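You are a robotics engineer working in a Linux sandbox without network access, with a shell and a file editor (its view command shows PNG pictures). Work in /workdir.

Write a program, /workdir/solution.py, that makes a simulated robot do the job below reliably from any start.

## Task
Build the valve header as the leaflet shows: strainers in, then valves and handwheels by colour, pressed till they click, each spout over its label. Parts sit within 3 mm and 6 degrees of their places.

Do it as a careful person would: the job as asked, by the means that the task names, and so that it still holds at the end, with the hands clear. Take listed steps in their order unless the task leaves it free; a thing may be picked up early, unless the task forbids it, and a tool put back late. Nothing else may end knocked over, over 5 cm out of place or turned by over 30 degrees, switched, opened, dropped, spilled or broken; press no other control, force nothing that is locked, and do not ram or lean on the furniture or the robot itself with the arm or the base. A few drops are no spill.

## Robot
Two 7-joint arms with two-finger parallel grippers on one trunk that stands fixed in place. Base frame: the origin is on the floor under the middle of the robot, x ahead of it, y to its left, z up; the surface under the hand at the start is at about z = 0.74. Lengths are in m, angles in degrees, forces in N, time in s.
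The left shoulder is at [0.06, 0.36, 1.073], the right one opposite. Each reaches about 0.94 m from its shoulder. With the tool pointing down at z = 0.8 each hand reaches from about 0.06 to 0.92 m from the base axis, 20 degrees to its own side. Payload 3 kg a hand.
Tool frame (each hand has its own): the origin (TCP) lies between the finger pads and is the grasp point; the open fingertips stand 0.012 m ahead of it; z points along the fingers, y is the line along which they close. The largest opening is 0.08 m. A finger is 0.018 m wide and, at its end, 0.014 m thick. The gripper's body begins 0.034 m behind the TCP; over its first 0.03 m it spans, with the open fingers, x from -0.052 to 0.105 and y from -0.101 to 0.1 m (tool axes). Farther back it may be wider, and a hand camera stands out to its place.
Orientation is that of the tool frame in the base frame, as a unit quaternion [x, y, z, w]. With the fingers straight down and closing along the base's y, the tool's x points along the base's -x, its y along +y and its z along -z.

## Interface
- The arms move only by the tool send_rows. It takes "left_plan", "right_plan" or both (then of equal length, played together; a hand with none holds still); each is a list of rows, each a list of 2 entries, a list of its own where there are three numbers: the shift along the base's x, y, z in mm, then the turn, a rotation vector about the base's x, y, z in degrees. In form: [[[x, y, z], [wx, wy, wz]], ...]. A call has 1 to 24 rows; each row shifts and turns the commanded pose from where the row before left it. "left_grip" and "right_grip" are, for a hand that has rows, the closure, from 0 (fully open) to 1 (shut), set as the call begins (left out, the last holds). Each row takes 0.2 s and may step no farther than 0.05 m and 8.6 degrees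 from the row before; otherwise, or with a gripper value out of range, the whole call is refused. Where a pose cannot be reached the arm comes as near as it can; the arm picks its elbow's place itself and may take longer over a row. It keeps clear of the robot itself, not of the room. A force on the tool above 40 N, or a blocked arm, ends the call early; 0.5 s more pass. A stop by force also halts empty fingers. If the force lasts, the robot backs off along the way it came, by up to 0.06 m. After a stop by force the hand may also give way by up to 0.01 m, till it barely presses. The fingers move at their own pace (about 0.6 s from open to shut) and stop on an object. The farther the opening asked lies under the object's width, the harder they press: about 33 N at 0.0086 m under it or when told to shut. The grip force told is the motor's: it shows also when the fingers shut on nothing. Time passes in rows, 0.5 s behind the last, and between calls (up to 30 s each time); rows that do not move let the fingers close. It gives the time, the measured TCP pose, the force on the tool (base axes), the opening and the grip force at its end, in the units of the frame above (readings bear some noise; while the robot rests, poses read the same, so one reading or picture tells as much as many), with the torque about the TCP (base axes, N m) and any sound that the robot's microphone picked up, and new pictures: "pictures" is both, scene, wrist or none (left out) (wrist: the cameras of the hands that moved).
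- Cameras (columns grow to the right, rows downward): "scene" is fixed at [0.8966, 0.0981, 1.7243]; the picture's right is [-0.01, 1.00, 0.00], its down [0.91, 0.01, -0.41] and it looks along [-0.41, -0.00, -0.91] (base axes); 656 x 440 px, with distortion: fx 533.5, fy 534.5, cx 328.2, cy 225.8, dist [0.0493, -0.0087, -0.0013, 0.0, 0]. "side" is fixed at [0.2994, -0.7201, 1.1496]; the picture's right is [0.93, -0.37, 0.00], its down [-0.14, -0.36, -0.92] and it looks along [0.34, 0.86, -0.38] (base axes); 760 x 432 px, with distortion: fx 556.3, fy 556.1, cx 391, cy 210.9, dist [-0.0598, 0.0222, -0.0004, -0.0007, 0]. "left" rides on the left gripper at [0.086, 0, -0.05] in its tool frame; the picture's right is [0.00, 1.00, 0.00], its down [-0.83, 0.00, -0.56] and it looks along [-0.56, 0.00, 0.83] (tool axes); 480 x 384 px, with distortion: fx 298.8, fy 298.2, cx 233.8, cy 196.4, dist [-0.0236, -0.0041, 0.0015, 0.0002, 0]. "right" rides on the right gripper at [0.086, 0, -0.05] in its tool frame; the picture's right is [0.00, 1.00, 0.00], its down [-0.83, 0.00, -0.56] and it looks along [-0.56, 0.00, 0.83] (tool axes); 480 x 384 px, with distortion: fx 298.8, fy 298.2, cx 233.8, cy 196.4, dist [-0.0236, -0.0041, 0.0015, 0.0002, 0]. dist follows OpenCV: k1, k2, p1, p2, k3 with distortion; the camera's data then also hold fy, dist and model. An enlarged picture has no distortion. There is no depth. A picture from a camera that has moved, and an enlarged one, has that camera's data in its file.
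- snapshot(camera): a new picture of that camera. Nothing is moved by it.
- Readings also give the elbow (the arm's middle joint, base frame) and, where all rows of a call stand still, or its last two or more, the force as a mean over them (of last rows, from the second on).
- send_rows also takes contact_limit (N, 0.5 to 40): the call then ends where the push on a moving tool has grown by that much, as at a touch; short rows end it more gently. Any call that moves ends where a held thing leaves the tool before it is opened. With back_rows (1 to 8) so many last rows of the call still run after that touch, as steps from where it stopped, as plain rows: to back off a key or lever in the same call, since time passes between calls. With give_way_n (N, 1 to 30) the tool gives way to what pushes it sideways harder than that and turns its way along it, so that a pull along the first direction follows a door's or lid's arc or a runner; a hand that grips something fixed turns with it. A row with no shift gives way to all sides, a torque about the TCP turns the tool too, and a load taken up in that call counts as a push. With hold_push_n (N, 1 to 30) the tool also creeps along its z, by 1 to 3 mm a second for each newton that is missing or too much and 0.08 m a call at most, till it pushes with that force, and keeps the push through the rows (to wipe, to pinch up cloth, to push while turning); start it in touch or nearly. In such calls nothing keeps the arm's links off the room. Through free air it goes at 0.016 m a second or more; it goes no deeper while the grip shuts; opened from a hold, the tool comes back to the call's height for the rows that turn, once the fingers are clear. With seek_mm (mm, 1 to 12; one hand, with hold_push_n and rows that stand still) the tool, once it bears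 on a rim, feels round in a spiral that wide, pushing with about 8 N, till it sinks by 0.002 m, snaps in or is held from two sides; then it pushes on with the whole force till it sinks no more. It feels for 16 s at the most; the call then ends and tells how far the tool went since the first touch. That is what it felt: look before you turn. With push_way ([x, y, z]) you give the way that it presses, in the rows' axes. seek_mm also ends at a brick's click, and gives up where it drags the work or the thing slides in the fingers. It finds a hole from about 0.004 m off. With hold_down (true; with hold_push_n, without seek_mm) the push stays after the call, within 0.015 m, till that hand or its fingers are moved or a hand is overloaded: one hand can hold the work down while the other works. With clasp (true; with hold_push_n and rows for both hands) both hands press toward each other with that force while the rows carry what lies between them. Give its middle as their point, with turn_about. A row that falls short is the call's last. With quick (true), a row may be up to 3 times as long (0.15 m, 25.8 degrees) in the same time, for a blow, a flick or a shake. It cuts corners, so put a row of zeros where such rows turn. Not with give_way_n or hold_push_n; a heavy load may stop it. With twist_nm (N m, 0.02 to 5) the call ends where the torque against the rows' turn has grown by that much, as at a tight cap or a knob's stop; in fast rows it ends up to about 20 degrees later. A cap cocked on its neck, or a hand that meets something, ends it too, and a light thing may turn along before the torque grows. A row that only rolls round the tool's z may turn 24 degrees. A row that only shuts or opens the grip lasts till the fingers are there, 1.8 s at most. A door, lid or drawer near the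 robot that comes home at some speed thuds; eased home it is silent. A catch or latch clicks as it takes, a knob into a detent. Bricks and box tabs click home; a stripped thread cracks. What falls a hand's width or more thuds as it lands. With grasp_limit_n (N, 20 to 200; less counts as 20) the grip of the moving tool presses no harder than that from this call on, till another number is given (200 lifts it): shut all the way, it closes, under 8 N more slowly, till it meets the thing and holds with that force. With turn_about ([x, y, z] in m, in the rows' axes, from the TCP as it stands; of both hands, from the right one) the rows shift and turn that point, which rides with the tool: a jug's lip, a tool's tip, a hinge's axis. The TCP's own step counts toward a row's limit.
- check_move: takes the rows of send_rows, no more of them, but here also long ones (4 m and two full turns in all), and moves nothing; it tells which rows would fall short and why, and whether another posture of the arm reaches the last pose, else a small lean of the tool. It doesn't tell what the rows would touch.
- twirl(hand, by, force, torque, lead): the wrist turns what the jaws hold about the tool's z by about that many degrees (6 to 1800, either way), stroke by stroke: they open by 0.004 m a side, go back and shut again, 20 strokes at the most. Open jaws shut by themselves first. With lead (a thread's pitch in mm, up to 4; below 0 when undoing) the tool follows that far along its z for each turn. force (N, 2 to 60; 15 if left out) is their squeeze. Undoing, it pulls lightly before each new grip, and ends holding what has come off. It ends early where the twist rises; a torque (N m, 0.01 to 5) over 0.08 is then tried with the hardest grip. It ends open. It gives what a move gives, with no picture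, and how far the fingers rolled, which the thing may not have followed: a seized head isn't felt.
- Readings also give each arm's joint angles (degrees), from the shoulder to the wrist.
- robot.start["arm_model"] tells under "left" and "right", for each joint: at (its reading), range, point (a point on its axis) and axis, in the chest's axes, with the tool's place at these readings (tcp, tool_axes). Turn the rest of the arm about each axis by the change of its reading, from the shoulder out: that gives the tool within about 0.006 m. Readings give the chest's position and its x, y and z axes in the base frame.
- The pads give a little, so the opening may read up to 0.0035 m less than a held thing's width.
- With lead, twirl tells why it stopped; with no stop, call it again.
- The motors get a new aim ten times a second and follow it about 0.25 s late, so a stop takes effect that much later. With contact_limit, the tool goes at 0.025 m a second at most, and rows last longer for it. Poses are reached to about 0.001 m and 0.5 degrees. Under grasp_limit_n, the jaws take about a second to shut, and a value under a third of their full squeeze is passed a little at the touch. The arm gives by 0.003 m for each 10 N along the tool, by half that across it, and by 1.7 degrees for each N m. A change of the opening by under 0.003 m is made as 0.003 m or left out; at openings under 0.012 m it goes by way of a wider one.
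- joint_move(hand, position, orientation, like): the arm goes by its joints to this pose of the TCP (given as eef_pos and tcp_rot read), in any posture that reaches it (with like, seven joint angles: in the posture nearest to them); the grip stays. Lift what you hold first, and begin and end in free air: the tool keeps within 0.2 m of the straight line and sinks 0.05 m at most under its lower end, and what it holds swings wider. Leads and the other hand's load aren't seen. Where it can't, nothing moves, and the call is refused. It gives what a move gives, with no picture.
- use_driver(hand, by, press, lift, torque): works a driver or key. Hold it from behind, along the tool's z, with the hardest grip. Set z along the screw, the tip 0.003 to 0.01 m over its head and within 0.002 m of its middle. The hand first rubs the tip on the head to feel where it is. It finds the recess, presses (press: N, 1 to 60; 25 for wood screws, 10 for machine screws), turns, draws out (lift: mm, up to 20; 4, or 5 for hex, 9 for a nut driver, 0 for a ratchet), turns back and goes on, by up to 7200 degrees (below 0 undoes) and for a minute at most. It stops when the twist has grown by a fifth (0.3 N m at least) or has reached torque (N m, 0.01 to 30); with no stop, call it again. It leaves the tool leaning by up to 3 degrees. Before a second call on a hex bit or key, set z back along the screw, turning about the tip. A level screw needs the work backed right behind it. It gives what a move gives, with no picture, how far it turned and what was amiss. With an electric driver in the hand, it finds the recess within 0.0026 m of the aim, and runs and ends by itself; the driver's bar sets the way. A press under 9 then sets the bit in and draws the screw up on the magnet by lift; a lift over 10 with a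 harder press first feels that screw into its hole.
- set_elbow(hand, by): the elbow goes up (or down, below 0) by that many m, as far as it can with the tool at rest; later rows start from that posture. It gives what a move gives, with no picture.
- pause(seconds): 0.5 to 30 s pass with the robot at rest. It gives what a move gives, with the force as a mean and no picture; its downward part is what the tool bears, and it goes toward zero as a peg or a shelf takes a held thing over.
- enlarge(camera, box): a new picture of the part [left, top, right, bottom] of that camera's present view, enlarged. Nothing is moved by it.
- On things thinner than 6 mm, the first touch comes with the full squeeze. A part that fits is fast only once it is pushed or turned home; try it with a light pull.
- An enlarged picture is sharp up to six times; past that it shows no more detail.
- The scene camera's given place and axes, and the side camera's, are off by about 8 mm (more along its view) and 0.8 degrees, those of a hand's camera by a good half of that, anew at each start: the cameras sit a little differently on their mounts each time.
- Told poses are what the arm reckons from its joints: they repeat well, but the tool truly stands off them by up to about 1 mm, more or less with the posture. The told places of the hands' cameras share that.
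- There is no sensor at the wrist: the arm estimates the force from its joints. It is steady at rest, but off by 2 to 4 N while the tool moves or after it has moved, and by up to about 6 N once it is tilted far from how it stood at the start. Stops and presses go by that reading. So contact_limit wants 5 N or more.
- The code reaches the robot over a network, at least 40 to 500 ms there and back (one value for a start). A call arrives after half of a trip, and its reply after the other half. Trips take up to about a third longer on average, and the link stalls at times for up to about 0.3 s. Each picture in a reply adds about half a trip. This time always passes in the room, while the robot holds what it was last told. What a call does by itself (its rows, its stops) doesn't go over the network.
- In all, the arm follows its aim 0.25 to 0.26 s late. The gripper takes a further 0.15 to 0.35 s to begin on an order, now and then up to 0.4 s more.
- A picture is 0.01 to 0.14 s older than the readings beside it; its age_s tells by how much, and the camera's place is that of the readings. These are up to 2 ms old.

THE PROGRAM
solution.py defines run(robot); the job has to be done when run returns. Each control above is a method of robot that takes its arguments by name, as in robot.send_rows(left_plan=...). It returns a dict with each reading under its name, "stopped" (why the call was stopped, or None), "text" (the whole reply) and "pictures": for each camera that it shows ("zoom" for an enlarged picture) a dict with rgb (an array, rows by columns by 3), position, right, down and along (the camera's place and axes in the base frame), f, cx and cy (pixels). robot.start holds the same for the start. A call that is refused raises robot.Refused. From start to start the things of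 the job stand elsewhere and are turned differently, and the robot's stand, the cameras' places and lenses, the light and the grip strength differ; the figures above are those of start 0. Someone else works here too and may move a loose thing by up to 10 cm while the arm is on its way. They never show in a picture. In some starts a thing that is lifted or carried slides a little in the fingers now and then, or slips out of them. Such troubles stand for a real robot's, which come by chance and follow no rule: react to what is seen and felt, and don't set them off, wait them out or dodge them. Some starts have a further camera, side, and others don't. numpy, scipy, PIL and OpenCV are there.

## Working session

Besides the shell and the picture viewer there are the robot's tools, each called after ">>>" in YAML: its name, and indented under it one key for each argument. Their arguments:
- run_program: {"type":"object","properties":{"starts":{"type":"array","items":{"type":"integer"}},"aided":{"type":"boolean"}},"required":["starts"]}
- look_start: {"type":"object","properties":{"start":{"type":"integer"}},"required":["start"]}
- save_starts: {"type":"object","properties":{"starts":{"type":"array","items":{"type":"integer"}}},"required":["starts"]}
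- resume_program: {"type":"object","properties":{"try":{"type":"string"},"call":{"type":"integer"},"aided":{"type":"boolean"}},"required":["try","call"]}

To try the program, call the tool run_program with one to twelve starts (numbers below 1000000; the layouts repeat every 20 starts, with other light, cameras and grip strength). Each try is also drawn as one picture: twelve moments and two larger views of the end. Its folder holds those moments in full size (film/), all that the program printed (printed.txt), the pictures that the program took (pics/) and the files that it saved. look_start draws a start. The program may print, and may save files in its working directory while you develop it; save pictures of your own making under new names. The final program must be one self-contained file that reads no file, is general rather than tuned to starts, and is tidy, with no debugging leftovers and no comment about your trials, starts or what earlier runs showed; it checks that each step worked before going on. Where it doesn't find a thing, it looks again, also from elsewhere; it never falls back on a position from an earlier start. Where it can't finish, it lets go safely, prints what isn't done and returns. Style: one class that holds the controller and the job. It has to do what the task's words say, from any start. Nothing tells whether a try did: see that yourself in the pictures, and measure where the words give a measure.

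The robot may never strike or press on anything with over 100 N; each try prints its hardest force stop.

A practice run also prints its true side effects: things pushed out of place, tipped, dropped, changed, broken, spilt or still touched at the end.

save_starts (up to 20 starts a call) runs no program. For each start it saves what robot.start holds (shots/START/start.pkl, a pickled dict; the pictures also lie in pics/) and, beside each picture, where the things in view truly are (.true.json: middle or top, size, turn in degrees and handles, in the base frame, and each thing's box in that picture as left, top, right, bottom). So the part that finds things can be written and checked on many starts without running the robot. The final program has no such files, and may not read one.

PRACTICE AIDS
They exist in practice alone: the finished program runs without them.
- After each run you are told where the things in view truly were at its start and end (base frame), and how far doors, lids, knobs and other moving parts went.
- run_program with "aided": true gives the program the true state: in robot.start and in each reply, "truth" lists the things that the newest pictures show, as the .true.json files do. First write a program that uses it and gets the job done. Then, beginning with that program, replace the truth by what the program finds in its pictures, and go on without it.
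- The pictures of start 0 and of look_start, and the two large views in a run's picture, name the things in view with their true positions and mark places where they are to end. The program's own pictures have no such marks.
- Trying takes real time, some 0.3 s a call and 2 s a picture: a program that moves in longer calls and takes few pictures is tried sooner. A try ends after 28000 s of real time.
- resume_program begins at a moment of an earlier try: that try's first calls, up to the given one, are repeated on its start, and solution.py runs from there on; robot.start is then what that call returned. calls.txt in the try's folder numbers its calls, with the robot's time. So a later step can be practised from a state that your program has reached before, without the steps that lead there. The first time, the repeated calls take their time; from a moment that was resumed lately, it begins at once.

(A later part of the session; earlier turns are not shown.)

```bash
cd /workdir && ls && wc -l src/* && cat build.sh && cat src/a_vision.py
```

```text
__pycache__
base.py
build.sh
drop.sh
ev.sh
exp.sh
fit_h.py
geo.py
layouts.txt
meas.py
meas2.py
meas3.py
meas4.py
meas5.py
mont.py
pics
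pk.py
rp.py
runs
shots
solution.py
src
start0
t.py
tmp
tv.py
  609 src/a_vision.py
  811 src/b_job.py
   73 src/z_dev.py
 1493 total
#!/bin/bash
cd /workdir
if [ "$1" = final ]; then cat src/a_vision.py src/b_job.py > solution.py; else cat src/a_vision.py src/b_job.py src/z_dev.py > solution.py; fi
python3 -m py_compile solution.py && wc -l solution.py
"""Builds the valve header: strainers into the ports, then valves and handwheels by colour.

Things are found by matching their outlines to the edges in the hand cameras' pictures.
Lengths are in mm and angles in degrees; a pose is a 4 x 4 matrix in the base frame.
A part's frame has its origin in the middle of its foot and z along its axis; a valve's spout
points along -x. The header's frame lies on the table under the row of ports, with y along
that row and the labels toward -x.
"""
from types import SimpleNamespace

import cv2
import numpy as np
from scipy import ndimage
from scipy.spatial.transform import Rotation

TABLE = 740.0
FLOORS = (0.0, 5.0, 11.0)                      # the table, a tray's floor and the header's plate
PORT_Y = (-120.0, -40.0, 40.0, 120.0)
PORT_TOP = 76.0
LABEL_X, LABEL_Z, LABEL_SIZE = -58.0, 11.2, (30.0, 60.0)
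HUES = {"red": (-25, 11, 0.42), "yellow": (35, 68, 0.52),      # from, to, least saturation
        "green": (85, 170, 0.25), "blue": (195, 250, 0.3)}
MATERIALS = {"strainer": {"not steel": (0, 360, 0.45)}, "valve": {"brass": (29, 60, 0.52)}, "wheel": HUES}

# Turned shapes. A ring is an edge: radius, height, slopes of the normals of the two faces that
# meet in it, number of samples. A flank is a cylinder's silhouette: radius, from, to, samples.
PROFILES = {
    "strainer": dict(rings=[(6.95, 38, 45, 90, 24), (8.5, 1.9, -45, 0, 18), (6.95, 0, -90, -45, 12)],
                     flanks=[(8.5, 4, 35, 10)],
                     stripes=[(8.55, z, 0, 0, 12) for z in range(7, 32, 3)]),
    "valve": dict(rings=[(18.25, 0, -90, 0, 36), (18.25, 14.3, 0, 0, 30), (17.96, 51.7, 0, 41, 36),
                         (10.95, 59.75, 41, 90, 18), (2.8, 71.35, 45, 90, 8)],
                  flanks=[(18.25, 1, 13, 3), (17.82, 16, 37, 6), (17.96, 39, 51, 4), (3.96, 62, 69, 3)]),
    "wheel": dict(rings=[(19.5, 0, -90, 0, 44), (19.5, 14.5, 0, 76, 52)], flanks=[]),
    "spout": dict(rings=[(5.4, 34, 78, 90, 20), (8.0, 34, 30, 90, 14)], flanks=[(9.0, 24, 32, 4)]),
    "port": dict(rings=[(9.07, 74.7, 90, 90, 20), (12.4, 76, 0, 90, 20)], flanks=[(12.4, 54, 73, 4)]),
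}
SPOUT_Z = 43.5
PAD = SimpleNamespace(half=8.84, thick=9.53, back=-5.0, front=10.1)
SURE = 0.55                                    # a match this good is taken for the thing
FINGERTIP = 12.0
SHOULDERS = {"left": (60.0, 360.0), "right": (60.0, -360.0)}
LEAST_REACH, EASY_REACH, FULL_REACH = 380.0, 770.0, 805.0
SWIVELS = (-105.0, 190.0)                      # how far a hand turns its camera outward from facing its shoulder
TIPPING = 95.0                                 # the swivel at which it can pitch farthest

# taper: heights and the radii there; grip: the TCP's height over the foot of a standing part;
# holds: the heights at which a fallen one may be taken; width: the opening that a good grip reads;
# rim and seat: the foot's height over the table where it starts to go in and where it is home;
# push: the most force (N) used to get it there;
# rests: the tilts at which a fallen part is looked for, each with the range and step of its heading.
PARTS = {
    "strainer": SimpleNamespace(height=38.0, taper=((0, 38), (8.5, 8.5)), grip=35.5, holds=(7, 19, 28),
                                width=16.3, opening=32.0, rim=76.0, seat=50.0, push=7.0, rests=[(90, 180, 10)]),
    "valve": SimpleNamespace(height=71.4, taper=((52, 60, 61), (18.25, 11, 4)), grip=45.0, holds=(12, 19, 45),
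                             width=36.0, opening=56.0, rim=88.0, seat=49.0, push=33.0,
                             rests=[(0, 1, 1), (15, 360, 60), (38, 360, 30), (65, 360, 20), (90, 360, 12), (110, 360, 20)]),
    "wheel": SimpleNamespace(height=17.0, taper=((14.5, 17), (20, 6)), grip=14.5, holds=(7, 16),
                             width=38.0, opening=49.0, rim=120.5, seat=109.0, push=33.0,
                             rests=[(0, 1, 1), (28, 360, 45), (60, 360, 30), (90, 180, 15)]),
}


# ---------------------------------------------------------------- geometry

def frame(shift=(0, 0, 0), turn=(0, 0, 0)):
    """Pose (or array of poses) from a shift and a rotation vector."""
    shift, turn = np.broadcast_arrays(np.asarray(shift, float), np.asarray(turn, float))
    pose = np.zeros(shift.shape[:-1] + (4, 4))
    rotation = Rotation.from_rotvec(np.radians(turn.reshape(-1, 3))).as_matrix()
    pose[..., :3, :3] = rotation.reshape(shift.shape[:-1] + (3, 3))
    pose[..., :3, 3] = shift
    pose[..., 3, 3] = 1
    return pose


def inverse(pose):
    return np.linalg.inv(pose)


def turned(pose, vectors):
    return vectors @ np.swapaxes(pose[..., :3, :3], -1, -2)


def placed(pose, points):
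    return turned(pose, points) + pose[..., None, :3, 3]


def turn_of(pose):
    return Rotation.from_matrix(pose[:3, :3]).as_rotvec(degrees=True)


def yaw_of(pose):
    return np.degrees(np.arctan2(-pose[0, 1], pose[1, 1]))


def tilt_of(pose):
    return np.degrees(np.arccos(np.clip(pose[2, 2], -1, 1)))


def wrapped(angle, period=360):
    return (angle + period / 2) % period - period / 2


def raised(pose, height):
    return frame((0, 0, height)) @ pose


def levelled(pose):
    return frame(pose[:3, 3], (0, 0, yaw_of(pose)))


def apart(a, b):
    """Distance of two poses, seen from above."""
    return np.linalg.norm(a[:2, 3] - b[:2, 3])


def grid(*axes):
    return np.stack(np.meshgrid(*axes, indexing="ij"), -1).reshape(-1, len(axes))


# ---------------------------------------------------------------- outlines
# An outline is a function of the eye's places (B x 3, in the thing's frame). It gives
# B x N x 8: point, tangent, whether it is seen, and whether it is a dark line, not a step.

def samples(points, tangents, seen, stripe=False):
    out = np.empty(seen.shape + (8,), np.float32)
    out[..., :3], out[..., 3:6], out[..., 6], out[..., 7] = points, tangents, seen, stripe
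    return out


def lathe(name, eye):
    profile = PROFILES[name]
    bearing = np.arctan2(eye[:, 1], eye[:, 0])[:, None]
    distance, height = np.hypot(eye[:, 0], eye[:, 1])[:, None], eye[:, 2:]
    pieces = []
    for key in ("rings", "stripes"):
        for radius, z, below, above, count in profile.get(key, ()):
            angle = (np.arange(count) + 0.5) * 2 * np.pi / count
            ahead = distance * np.cos(angle) - radius
            seen = np.any([ahead * np.cos(s) + (height - z) * np.sin(s) > 0.05 * distance
                           for s in np.radians([below, above])], axis=0)
            c, s = np.cos(bearing + angle), np.sin(bearing + angle)
            pieces.append(samples(np.stack([radius * c, radius * s, np.full_like(c, z)], -1),
                                  np.stack([-s, c, 0 * c], -1), seen, key == "stripes"))
    for radius, low, high, count in profile["flanks"]:
        angle = bearing + np.repeat([-1, 1], count) * np.arccos(radius / np.maximum(distance, radius))
        z = np.broadcast_to(np.tile(np.linspace(low, high, count), 2), angle.shape)
        pieces.append(samples(np.stack([radius * np.cos(angle), radius * np.sin(angle), z], -1),
                              (0, 0, 1), np.broadcast_to(distance > 2 * radius, angle.shape)))
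    return np.concatenate(pieces, 1)


def lathe_at(name, pose, eye):
    out = lathe(name, placed(inverse(pose), eye))
    out[..., :3], out[..., 3:6] = placed(pose, out[..., :3]), turned(pose, out[..., 3:6])
    return out


def segments(ends, count, eye):
    ends = np.asarray(ends, float)
    along = ends[:, 1] - ends[:, 0]
    points = ends[:, None, 0] + along[:, None] * np.linspace(0.1, 0.9, count)[:, None]
    tangents = np.repeat(along / np.linalg.norm(along, axis=1, keepdims=True), count, 0)
    return samples(points.reshape(-1, 3), tangents, np.ones((len(eye), len(tangents)), bool))


def shaded(out, eye, balls):
    """Marks as unseen what lies behind the given balls (x, y, z, radius)."""
    rays = eye[:, None] - out[..., :3]
    rays /= np.linalg.norm(rays, axis=-1, keepdims=True)
    for *centre, radius in balls:
        offset = centre - out[..., :3]
        along = (offset * rays).sum(-1)
        out[..., 6] *= (along < 0) | ((offset ** 2).sum(-1) - along ** 2 > radius ** 2)
    return out


def strainer_outline(eye):
    return lathe("strainer", eye)


def wheel_outline(eye):
    return lathe("wheel", eye)


def valve_body_outline(eye):
    return lathe("valve", eye)


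def valve_outline(eye):
    spout = lathe_at("spout", frame((0, 0, SPOUT_Z), (0, -90, 0)), eye)
    body = shaded(lathe("valve", eye), eye, [(-24, 0, SPOUT_Z, 9.5), (-30, 0, SPOUT_Z, 9.5), (0, 0, 67, 2.5)])
    return np.concatenate([body, shaded(spout, eye, [(0, 0, 25, 18), (0, 0, 43, 18)])], 1)


def header_outline(bare):
    """Outline of the labels and of the ports with the given numbers."""
    corners = np.array([(-1, -1), (1, -1), (1, 1), (-1, 1)]) * LABEL_SIZE / 2
    edges = [[(LABEL_X + x, middle + y, LABEL_Z) for x, y in corners[[k - 1, k]]]
             for middle in PORT_Y for k in range(4)]
    return lambda eye: np.concatenate(
        [segments(edges, 9, eye)] + [lathe_at("port", frame((0, PORT_Y[k], 0)), eye) for k in bare], 1)


def pads_outline(opening):
    """Edges of the finger pads in the tool's frame."""
    edges = []
    for side in (-1, 1):
        inner, outer = side * (opening / 2 + 1.5), side * (opening / 2 + PAD.thick)
        edges += [[(PAD.half, outer, PAD.front), (PAD.half, outer, PAD.back)],
                  [(PAD.half, inner, PAD.front), (PAD.half, outer, PAD.front)],
                  [(PAD.half, inner, PAD.back), (PAD.half, outer, PAD.back)],
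                  [(-PAD.half, inner, PAD.back), (-PAD.half, outer - side, PAD.back)]]
    return lambda eye: segments(edges, 10, eye)


OUTLINES = {"strainer": strainer_outline, "valve": valve_outline, "wheel": wheel_outline}
BODIES = dict(OUTLINES, valve=valve_body_outline)


# ---------------------------------------------------------------- pictures

def told_pose(picture):
    u, _, v = np.linalg.svd(np.array([picture["right"], picture["down"], picture["along"]]).T)
    pose = frame(np.asarray(picture["position"]) * 1000)
    pose[:3, :3] = u @ v
    return pose


def make_view(picture, pose, zoom=1.0):
    """A picture with its lens, its camera's pose and what the searches need of it."""
    rgb = np.asarray(picture["rgb"]).astype(np.float32)
    smooth = cv2.GaussianBlur(rgb, (0, 0), 0.7)
    gx, gy = (cv2.Sobel(smooth, -1, dx, 1 - dx) / 8 for dx in (1, 0))
    tensor = np.dstack([(gx * gx - gy * gy).sum(2), (2 * gx * gy).sum(2), (gx * gx + gy * gy).sum(2)])
    return SimpleNamespace(
        pose=pose, zoom=zoom, image=smooth, tensor=tensor, fields={},
        noise=max(float(np.sqrt(np.percentile(tensor[..., 2], 35))), 1.0),
        free=np.ones(rgb.shape[:2], np.uint8), size=np.array(rgb.shape[1::-1]),
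        focal=np.array([picture["f"], picture.get("fy", picture["f"])]),
        centre=np.array([picture["cx"], picture["cy"]]) - 0.5,
        dist=np.asarray(picture.get("dist", np.zeros(5)), float))


def to_pixels(view, points):
    """Pixels of points given in the camera's frame."""
    depth = np.maximum(points[..., 2], 5)
    x, y = np.clip(points[..., 0] / depth, -1.5, 1.5), np.clip(points[..., 1] / depth, -1.5, 1.5)
    k1, k2, p1, p2, k3 = map(float, view.dist)
    r = x * x + y * y
    gain = 1 + r * (k1 + r * (k2 + r * k3))
    return np.stack([x * gain + 2 * p1 * x * y + p2 * (r + 2 * x * x),
                     y * gain + p1 * (r + 2 * y * y) + 2 * p2 * x * y], -1) * view.focal + view.centre


def project(view, points):
    return to_pixels(view, placed(inverse(view.pose), np.atleast_2d(points)))


def on_level(view, pixels, z):
    """Where the pixels' rays meet the level z."""
    lens = np.array([[view.focal[0], 0, view.centre[0]], [0, view.focal[1], view.centre[1]], [0, 0, 1]])
    flat = cv2.undistortPoints(np.asarray(pixels, float).reshape(-1, 1, 2), lens, view.dist)[:, 0]
    rays = turned(view.pose, np.c_[flat, np.ones(len(flat))])
    return view.pose[:3, 3] + rays * ((z - view.pose[2, 3]) / np.minimum(rays[:, 2], -0.05))[:, None]


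def cover(view, points):
    """Marks the picture as hidden where the hull of these points lies."""
    hull = cv2.convexHull(np.round(project(view, points)).astype(np.int32))
    cv2.fillConvexPoly(view.free, hull, 0)
    cv2.polylines(view.free, [hull], True, 0, 6)


def pixel_index(view, pixels):
    """Row and column of the pixels, and whether each is in the picture and not hidden."""
    inside = np.all((pixels > 2) & (pixels < view.size - 3), -1)
    column, row = np.moveaxis(np.clip(pixels + 0.5, 0, view.size - 1).astype(np.int32), -1, 0)
    return row, column, inside & (view.free[row, column] > 0)


def colour_masks(rgb, hues=HUES):
    hue, saturation, value = np.moveaxis(cv2.cvtColor(rgb.astype(np.float32) / 255, cv2.COLOR_RGB2HSV), -1, 0)
    return {name: ((hue - low) % 360 < high - low) & (saturation > least) & (value > 0.08)
            for name, (low, high, least) in hues.items()}


def likeness(view, kind, pixels):
    """How far the picture around each pixel looks like the part's material, from 0 to 1:
    coloured for a wheel, brass for a valve, pale and finely lined for a strainer."""
    mask = np.any(list(colour_masks(view.image, MATERIALS[kind]).values()), axis=0)
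    if kind == "strainer":
        shade = np.log(view.image.mean(2) + 20)
        lines = cv2.GaussianBlur(np.abs(shade - cv2.GaussianBlur(shade, (0, 0), 1.2)), (0, 0), 1)
        mask = ~mask & (lines > 2 * np.median(lines))
    row, column, _ = pixel_index(view, pixels)
    share = cv2.GaussianBlur(mask.astype(np.float32), (0, 0), 5 if kind == "strainer" else 7)[row, column]
    return share ** 2 if kind == "strainer" else np.minimum(share / 0.6, 1)


def colour_shares(view, points, seen=True):
    """Share of each colour among those of the points that the picture shows."""
    row, column, shown = pixel_index(view, project(view, points))
    shown &= seen
    if shown.sum() < 4:
        return dict.fromkeys(HUES, 0.0)
    return {name: mask.mean() for name, mask in colour_masks(view.image[row[shown], column[shown]][None]).items()}


# ---------------------------------------------------------------- matching outlines to edges

def drawn(view, outline, poses):
    """The outline at each pose: its samples, their pixels and their directions in the picture."""
    in_camera = inverse(view.pose) @ poses
    out = outline(inverse(in_camera)[:, :3, 3])
    in_camera = in_camera.astype(np.float32)
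    points = placed(in_camera, out[..., :3])
< truncated lines 354-370 >
...view, pixels + np.asarray(slides)[:, None, None])
        field, used = view.fields[blur][row, column], out[..., 6] * shown
        agree = ((field[..., 0] * cosine + field[..., 1] * sine) * used).sum(-1)
        scores.append(agree / np.maximum(used.sum(-1), least_shown * out[..., 6].sum(-1) + 1))
    return np.concatenate(scores, 1).T.ravel()


def nearest_edges(view, outline, pose, span):
    """For the outline's seen points, the edge within span pixels across it: points, edges, normals."""
    out, pixels, along = (a[0] for a in drawn(view, outline, pose[None]))
    keep = (out[:, 6] > 0) & pixel_index(view, pixels)[2]
    out, pixels, along = out[keep], pixels[keep], along[keep]
    if not len(out):
        return np.zeros((0, 3)), np.zeros((0, 2)), np.zeros((0, 2))
    normals = along[:, ::-1] * (-1, 1)
    steps = np.arange(-span - 3, span + 3.01, 0.5)
    across = 0
    for slide in (-1.2, 0, 1.2):
        at = (pixels + slide * along)[:, None] + steps[:, None] * normals[:, None]
        across = across + cv2.remap(view.image, at.astype(np.float32), None, cv2.INTER_CUBIC,
                                    borderMode=cv2.BORDER_REPLICATE) / 3
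    step = np.linalg.norm(across[:, 6:-2] - across[:, 2:-6], axis=2) / 2
    line = (across[:, 8:] + across[:, :-8] - 2 * across[:, 4:-4]).mean(2) / 2
    strength, steps = np.where(out[:, 7:] > 0, line, step), steps[5:-5]
    before, middle, after = strength[:, :-2], strength[:, 1:-1], strength[:, 2:]
    peaks = (middle >= before) & (middle > after) & (middle > 2 * view.noise)
    merit = peaks * np.sqrt(np.abs(middle)) * np.exp(-(steps / span) ** 2)
    best = np.arange(len(out)), merit.argmax(1)
    found = peaks[best]
    offset = steps[best[1]] + 0.25 * (before - after)[best] / np.minimum((before - 2 * middle + after)[best], -1e-6)
    return out[found, :3], (pixels + offset[:, None] * normals)[found], normals[found]


def pull(view, outline, pose, span, nudges):
    """Normal equations for the parameters of nudges, which are poses in the camera's frame:
    the present one, then one for a step of 0.01 in each parameter."""
    points, edges, normals = nearest_edges(view, outline, pose, span * view.zoom ** 0.6)
    errors = ((to_pixels(view, placed(nudges, points)) - edges) * normals).sum(-1) / view.zoom ** 0.6
    slopes = (errors[1:] - errors[0]) / 0.01
    weights = 1 / (1 + (errors[0] / max(span / 3, 0.4)) ** 2) ** 2
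    return (slopes * weights) @ slopes.T, (slopes * weights) @ errors[0]


def nudged(values):
    values = values + np.vstack([np.zeros(6), 0.01 * np.eye(6)])
    return frame(values[:, :3], values[:, 3:])


def refine(views, outline, pose, spread, spans=(4, 3, 3, 2, 2, 1.5, 1.5, 1.5), pivot=None):
    """Fits the outline to the edges. spread is how far it may shift along and turn about
    the axes of the pivot, which is its own pose unless another is given."""
    values, prior = np.zeros(6), 1 / np.square(spread)
    before = pose if pivot is None else pivot
    after = inverse(before) @ pose
    for span in spans:
        poses = before @ nudged(values) @ after
        matrix, vector = np.diag(prior), prior * values
        for view in views:
            a, b = pull(view, outline, poses[0], span, inverse(view.pose) @ poses)
            matrix, vector = matrix + a, vector + b
        values = values - np.linalg.solve(matrix, vector)
    return before @ frame(values[:3], values[3:]) @ after


def mount_error(views, header):
    """Fits one hand camera's true place on its mount to its pictures of its own finger pads and of
    the header, which the last of them showed at that pose. Gives that correction and the header's pose."""
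    told, last = [view.pose for view in views], views[-1]
    shifts = grid(*[np.arange(-14, 14.1, 0.7)] * 2, np.arange(-14, 15, 2.0))
    moves = last.pose @ frame(shifts) @ inverse(last.pose)
    best = sum(match(view, pads_outline(view.opening), view.pose @ frame(-shifts) @ inverse(view.pose) @ view.tool, 1.5)
               for view in views[-2:]).argmax()
    values, header = np.r_[shifts[best], np.zeros(9)], levelled(moves[best] @ header)
    prior = 1 / np.square([5, 5, 5, 0.6, 0.6, 0.6, 20, 20, 10, 0.01, 0.01, 5])
    ports = header_outline(range(4))
    for span in (4, 4, 4, 3, 3, 3, 2, 2, 1.5, 1.5, 1.5):
        mounts, headers = nudged(values[:6]), header @ nudged(values[6:])
        matrix, vector = np.diag(prior), prior * values
        for view, pose in zip(views, told):
            view.pose = pose @ mounts[0]
            cameras = inverse(pose @ mounts)
            a, b = pull(view, ports, headers[0], span, np.concatenate([cameras @ headers[0], cameras[0] @ headers[1:]]))
            matrix, vector = matrix + a, vector + b
            a, b = pull(view, pads_outline(view.opening), view.tool, min(span, 3), cameras @ view.tool)
            matrix[:6, :6] += 2 * a
            vector[:6] += 2 * b
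        values = values - np.linalg.solve(matrix, vector)
    return frame(values[:3], values[3:6]), header @ frame(values[6:9], values[9:])


# ---------------------------------------------------------------- finding things

def label_blobs(view, z):
    """Coloured patches of a label's size: colour, middle, yaw."""
    blobs = []
    for colour, mask in colour_masks(view.image).items():
        mask = cv2.morphologyEx(mask.astype(np.uint8), cv2.MORPH_CLOSE, np.ones((3, 3), np.uint8))
        for contour in cv2.findContours(mask, cv2.RETR_EXTERNAL, cv2.CHAIN_APPROX_NONE)[0]:
            if len(contour) < 40:
                continue
            flat = on_level(view, contour[:, 0], z)[:, :2].astype(np.float32)
            middle, (a, b), angle = cv2.minAreaRect(flat)
            if a > b:
                a, b, angle = b, a, angle + 90
            filled = cv2.contourArea(cv2.convexHull(flat)) / max(a * b, 1)
            if abs(a - LABEL_SIZE[0]) < 6 and abs(b - LABEL_SIZE[1]) < 8 and filled > 0.85:
                blobs.append((colour, np.array(middle), wrapped(angle, 180)))
    return blobs


def header_guesses(view, table, order):
    """Poses of the header that the labels in the picture allow; order is their colours, if known."""
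    blobs = label_blobs(view, table + LABEL_Z)
    for colour, middle, yaw in blobs:
        for _, other, _ in blobs:
            dx, dy = other - middle
            row = wrapped(np.degrees(np.arctan2(-dx, dy)), 180)
            if 60 < np.hypot(dx, dy) < 260 and abs(wrapped(row - yaw, 180)) < 6:
                yaw = row
        for slot, y in enumerate(PORT_Y):
            if order is None or order[slot] == colour:
                yield frame((*middle, table), (0, 0, yaw)) @ frame((-LABEL_X, -y, 0))


def label_colours(view, header):
    """The labels' colours, port by port: "plain" where there is none, None where it isn't seen."""
    rim = np.array([(x, y, 0) for x, y in grid(np.linspace(-13, 13, 5), np.linspace(-28, 28, 9))
                    if abs(x) > 12 or abs(y) > 27])
    colours = []
    for y in PORT_Y:
        points = placed(header, rim + (LABEL_X, y, LABEL_Z))
        shares = dict(colour_shares(view, points), plain=0.4)
        seen = pixel_index(view, project(view, points))[2].mean() > 0.4
        colours.append(max(shares, key=shares.get) if seen else None)
    return colours


def part_colour(view, kind, pose):
    """A wheel's colour or that of a valve's collar; None where it can't be told."""
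    if kind == "wheel":
        shares = colour_shares(view, placed(pose, skin(kind) * (0.85, 0.85, 0.7) + (0, 0, 2)))
        least = 0.6 if tilt_of(pose) < 10 else 0.85
    else:
        eye = placed(inverse(pose), view.pose[None, :3, 3])
        angle, z = grid(np.arctan2(eye[0, 1], eye[0, 0]) + np.radians(np.arange(-75, 76, 7.5)), (3, 7, 11)).T
        points = np.c_[18.3 * np.cos(angle), 18.3 * np.sin(angle), z]
        out = samples(points, 0, np.ones((1, len(points)), bool))
        out = shaded(out, eye, [(-24, 0, SPOUT_Z, 10), (-30, 0, SPOUT_Z, 10)])
        shares, least = colour_shares(view, placed(pose, points), out[0, :, 6] > 0), 0.15
        shares["yellow"] *= 0.3                    # brass looks much like it
    colour = max(shares, key=shares.get)
    return colour if shares[colour] > least else None


def spout_turned(view, pose):
    """The valve's pose turned about its axis to where the spout is seen."""
    poses = pose @ frame(turn=np.outer(np.arange(0, 360, 3), (0, 0, 1)))
    poses = poses[poses[:, 2, 0] < 0.5]            # it can't point down into the table
    return poses[match(view, lambda eye: valve_outline(eye)[:, -42:], poses, 1.0).argmax()]


def rib_turned(view, pose):
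    """The wheel's pose turned about its axis, by the least angle, to where its eight ribs are seen."""
    x, y, _ = placed(inverse(pose), view.pose[None, :3, 3])[0]
    rib = bearing = np.degrees(np.arctan2(y, x))
    for window in (56, 13, 13):
        angles = np.radians(rib + np.arange(-window, window + 0.1, 0.5))
        angle, z = grid(angles, np.arange(2, 10.1, 0.5)).T
        pixels = project(view, placed(pose, np.c_[20.3 * np.cos(angle), 20.3 * np.sin(angle), z]))
        flank = cv2.remap(view.image, pixels.reshape(len(angles), -1, 2).astype(np.float32), None, cv2.INTER_LINEAR)
        steps = np.linalg.norm(np.gradient(np.log(flank.mean(1) + 10), axis=0), axis=1)
        steps = np.sqrt(np.maximum(steps - np.median(steps), 0))
        rib = bearing + wrapped(np.angle(steps @ np.exp(8j * angles), deg=True) / 8 - bearing, 45)
    return pose @ frame(turn=(0, 0, wrapped(rib, 45)))


def skin(kind):
    """Points all over a part's surface."""
    shape = PARTS[kind]
    z, angle = grid(np.linspace(0, shape.height, 12), np.radians(np.arange(0, 360, 20))).T
    radius = np.interp(z, *shape.taper)
    points = np.c_[radius * np.cos(angle), radius * np.sin(angle), z]
    return np.vstack([points, spout_skin()]) if kind == "valve" else points


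def spout_skin():
    x, angle = grid((-24, -29, -34), np.radians(np.arange(0, 360, 30))).T
    return np.c_[x, 9 * np.cos(angle), SPOUT_Z + 9 * np.sin(angle)]


def middle_of(kind):
    return frame((0, 0, PARTS[kind].height / 2))


def bore_shown(view, pose):
    """Whether the face of the wheel that is turned to the camera has the dark bore in its middle."""
    eye = placed(inverse(pose), view.pose[None, :3, 3])[0]
    radius, angle = grid((2, 8), np.radians(np.arange(0, 360, 30))).T
    points = np.c_[radius * np.cos(angle), radius * np.sin(angle), np.full_like(angle, 14.5 * (eye[2] > 7))]
    row, column, _ = pixel_index(view, project(view, placed(pose, points)))
    middle, around = view.image[row, column].max(1).reshape(2, -1)
    return np.median(middle) < 0.65 * np.percentile(around, 10)


def upended(kind, pose):
    """The pose with the part's ends changed round."""
    middle = frame((0, 0, 7.25)) if kind == "wheel" else middle_of(kind)
    return pose @ middle @ frame(turn=(180, 0, 0)) @ inverse(middle)


def leeway(kind, free):
    """How far a part may be turned about its x and y from the way it was taken to rest."""
    return np.array([12.0, 0.0 if kind == "strainer" else 12.0]) * free


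def fit_part(view, kind, pose, free):
    """Fits a part near the pose, upright unless it is free to lean or lie; gives it as a record."""
    middle, (swing, lean) = middle_of(kind), leeway(kind, free) + 0.1
    spread = (6, 6, 1.5 if free else 3, lean, lean, swing)
    if kind == "valve":
        spans = (6, 5, 4, 3, 2, 2) if free else (4, 3, 2, 2)
        pose = spout_turned(view, refine([view], BODIES[kind], pose, spread, spans, levelled(pose @ middle)))
        spread = (3, 3, 3, lean / 2, lean / 2, 5)
    pose = refine([view], OUTLINES[kind], pose, spread, pivot=levelled(pose @ middle))
    foot_shown = placed(inverse(pose), view.pose[None, :3, 3])[0, 2] < 7
    if kind == "wheel" and bore_shown(view, pose) != foot_shown or kind == "strainer" and tilt_of(pose) > 90:
        pose = upended(kind, pose)
    return SimpleNamespace(kind=kind, pose=pose, score=match(view, OUTLINES[kind], pose[None], 0.6)[0],
                           colour=None if kind == "strainer" else part_colour(view, kind, pose))


def settled(view, kind, pose, table, free):
    """The best match among the poses close around this one, at the heights that the part may rest on."""
    middle, steps = middle_of(kind), np.arange(-3, 3.1, 0.75)
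    turns = np.unique(grid(*np.outer(leeway(kind, free), np.linspace(-1, 1, 5)), (0,)), axis=0)
    sight = (pose @ middle)[:3, 3] - view.pose[:3, 3]
    for _ in range(1 + free):
        shifts = grid(steps, steps, table + np.array(FLOORS) - placed(pose, skin(kind))[:, 2].min())
        poses = frame(shifts * (1, 1, 0) + shifts[:, 2:] * sight / sight[2]) @ pose
        pose = poses[match(view, BODIES[kind], poses, 1.0).argmax()]
        poses = pose @ middle @ frame(turn=turns) @ inverse(middle)
        pose = poses[match(view, BODIES[kind], poses, 1.0).argmax()]
    return pose


def candidates(view, kind, table, free, where):
    """The best matches of a part on the table or a tray: standing or, if it is free, in any way it may rest.
    where tells which of the places given to it are to be searched."""
    stride = 3 if kind == "strainer" else 4
    attitudes = np.array([frame(turn=(0, 0, heading)) @ frame(turn=(0, tilt, 0))
                          for tilt, sweep, step in (PARTS[kind].rests if free else [(0, 1, 1)])
                          for heading in range(0, sweep, step)]) @ inverse(middle_of(kind))
    levels = table + FLOORS[1] - placed(attitudes, skin(kind))[..., 2].min(1)
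    slides = grid(*[(np.arange(4) - 1.5) * stride] * 2)
    tiles = grid(*(np.arange(2 * stride, side, 4 * stride) for side in view.size))
    places = on_level(view, tiles, levels.mean())
    weights = likeness(view, kind, tiles[:, None] + slides) if free else np.ones((len(tiles), len(slides)))
    near = np.linalg.norm(places - view.pose[:3, 3], axis=1) < 1.3 * view.focal[0]
    wanted = where(places) & near & (weights.max(1) > 0.3)
    if not wanted.any():
        return []
    tiles, pixels = tiles[wanted], (tiles[wanted, None] + slides).reshape(-1, 2)
    poses = np.concatenate([frame(on_level(view, tiles, level)) @ turn for turn, level in zip(attitudes, levels)])
    scores = match(view, BODIES[kind], poses, stride / 2.5, slides=slides).reshape(len(attitudes), -1)
    scores *= weights[wanted].ravel()
    found = []
    while len(found) < (50 if free else 10) and scores.max() > 0.1:
        way, spot = np.unravel_index(scores.argmax(), scores.shape)
        alike = attitudes[:, :3, 2] @ attitudes[way, :3, 2] > 0.9
        distance = np.linalg.norm(pixels - pixels[spot], axis=1) / stride
        scores[np.ix_(alike, distance < 2.3)] = 0
        scores[:, distance < 6] *= 0.97 if free else 0.7
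        pose = frame(on_level(view, pixels[spot], levels[way])[0]) @ attitudes[way]
        found.append(fit_part(view, kind, settled(view, kind, pose, table, free), free))
    return sorted(found, key=lambda part: -part.score)
```

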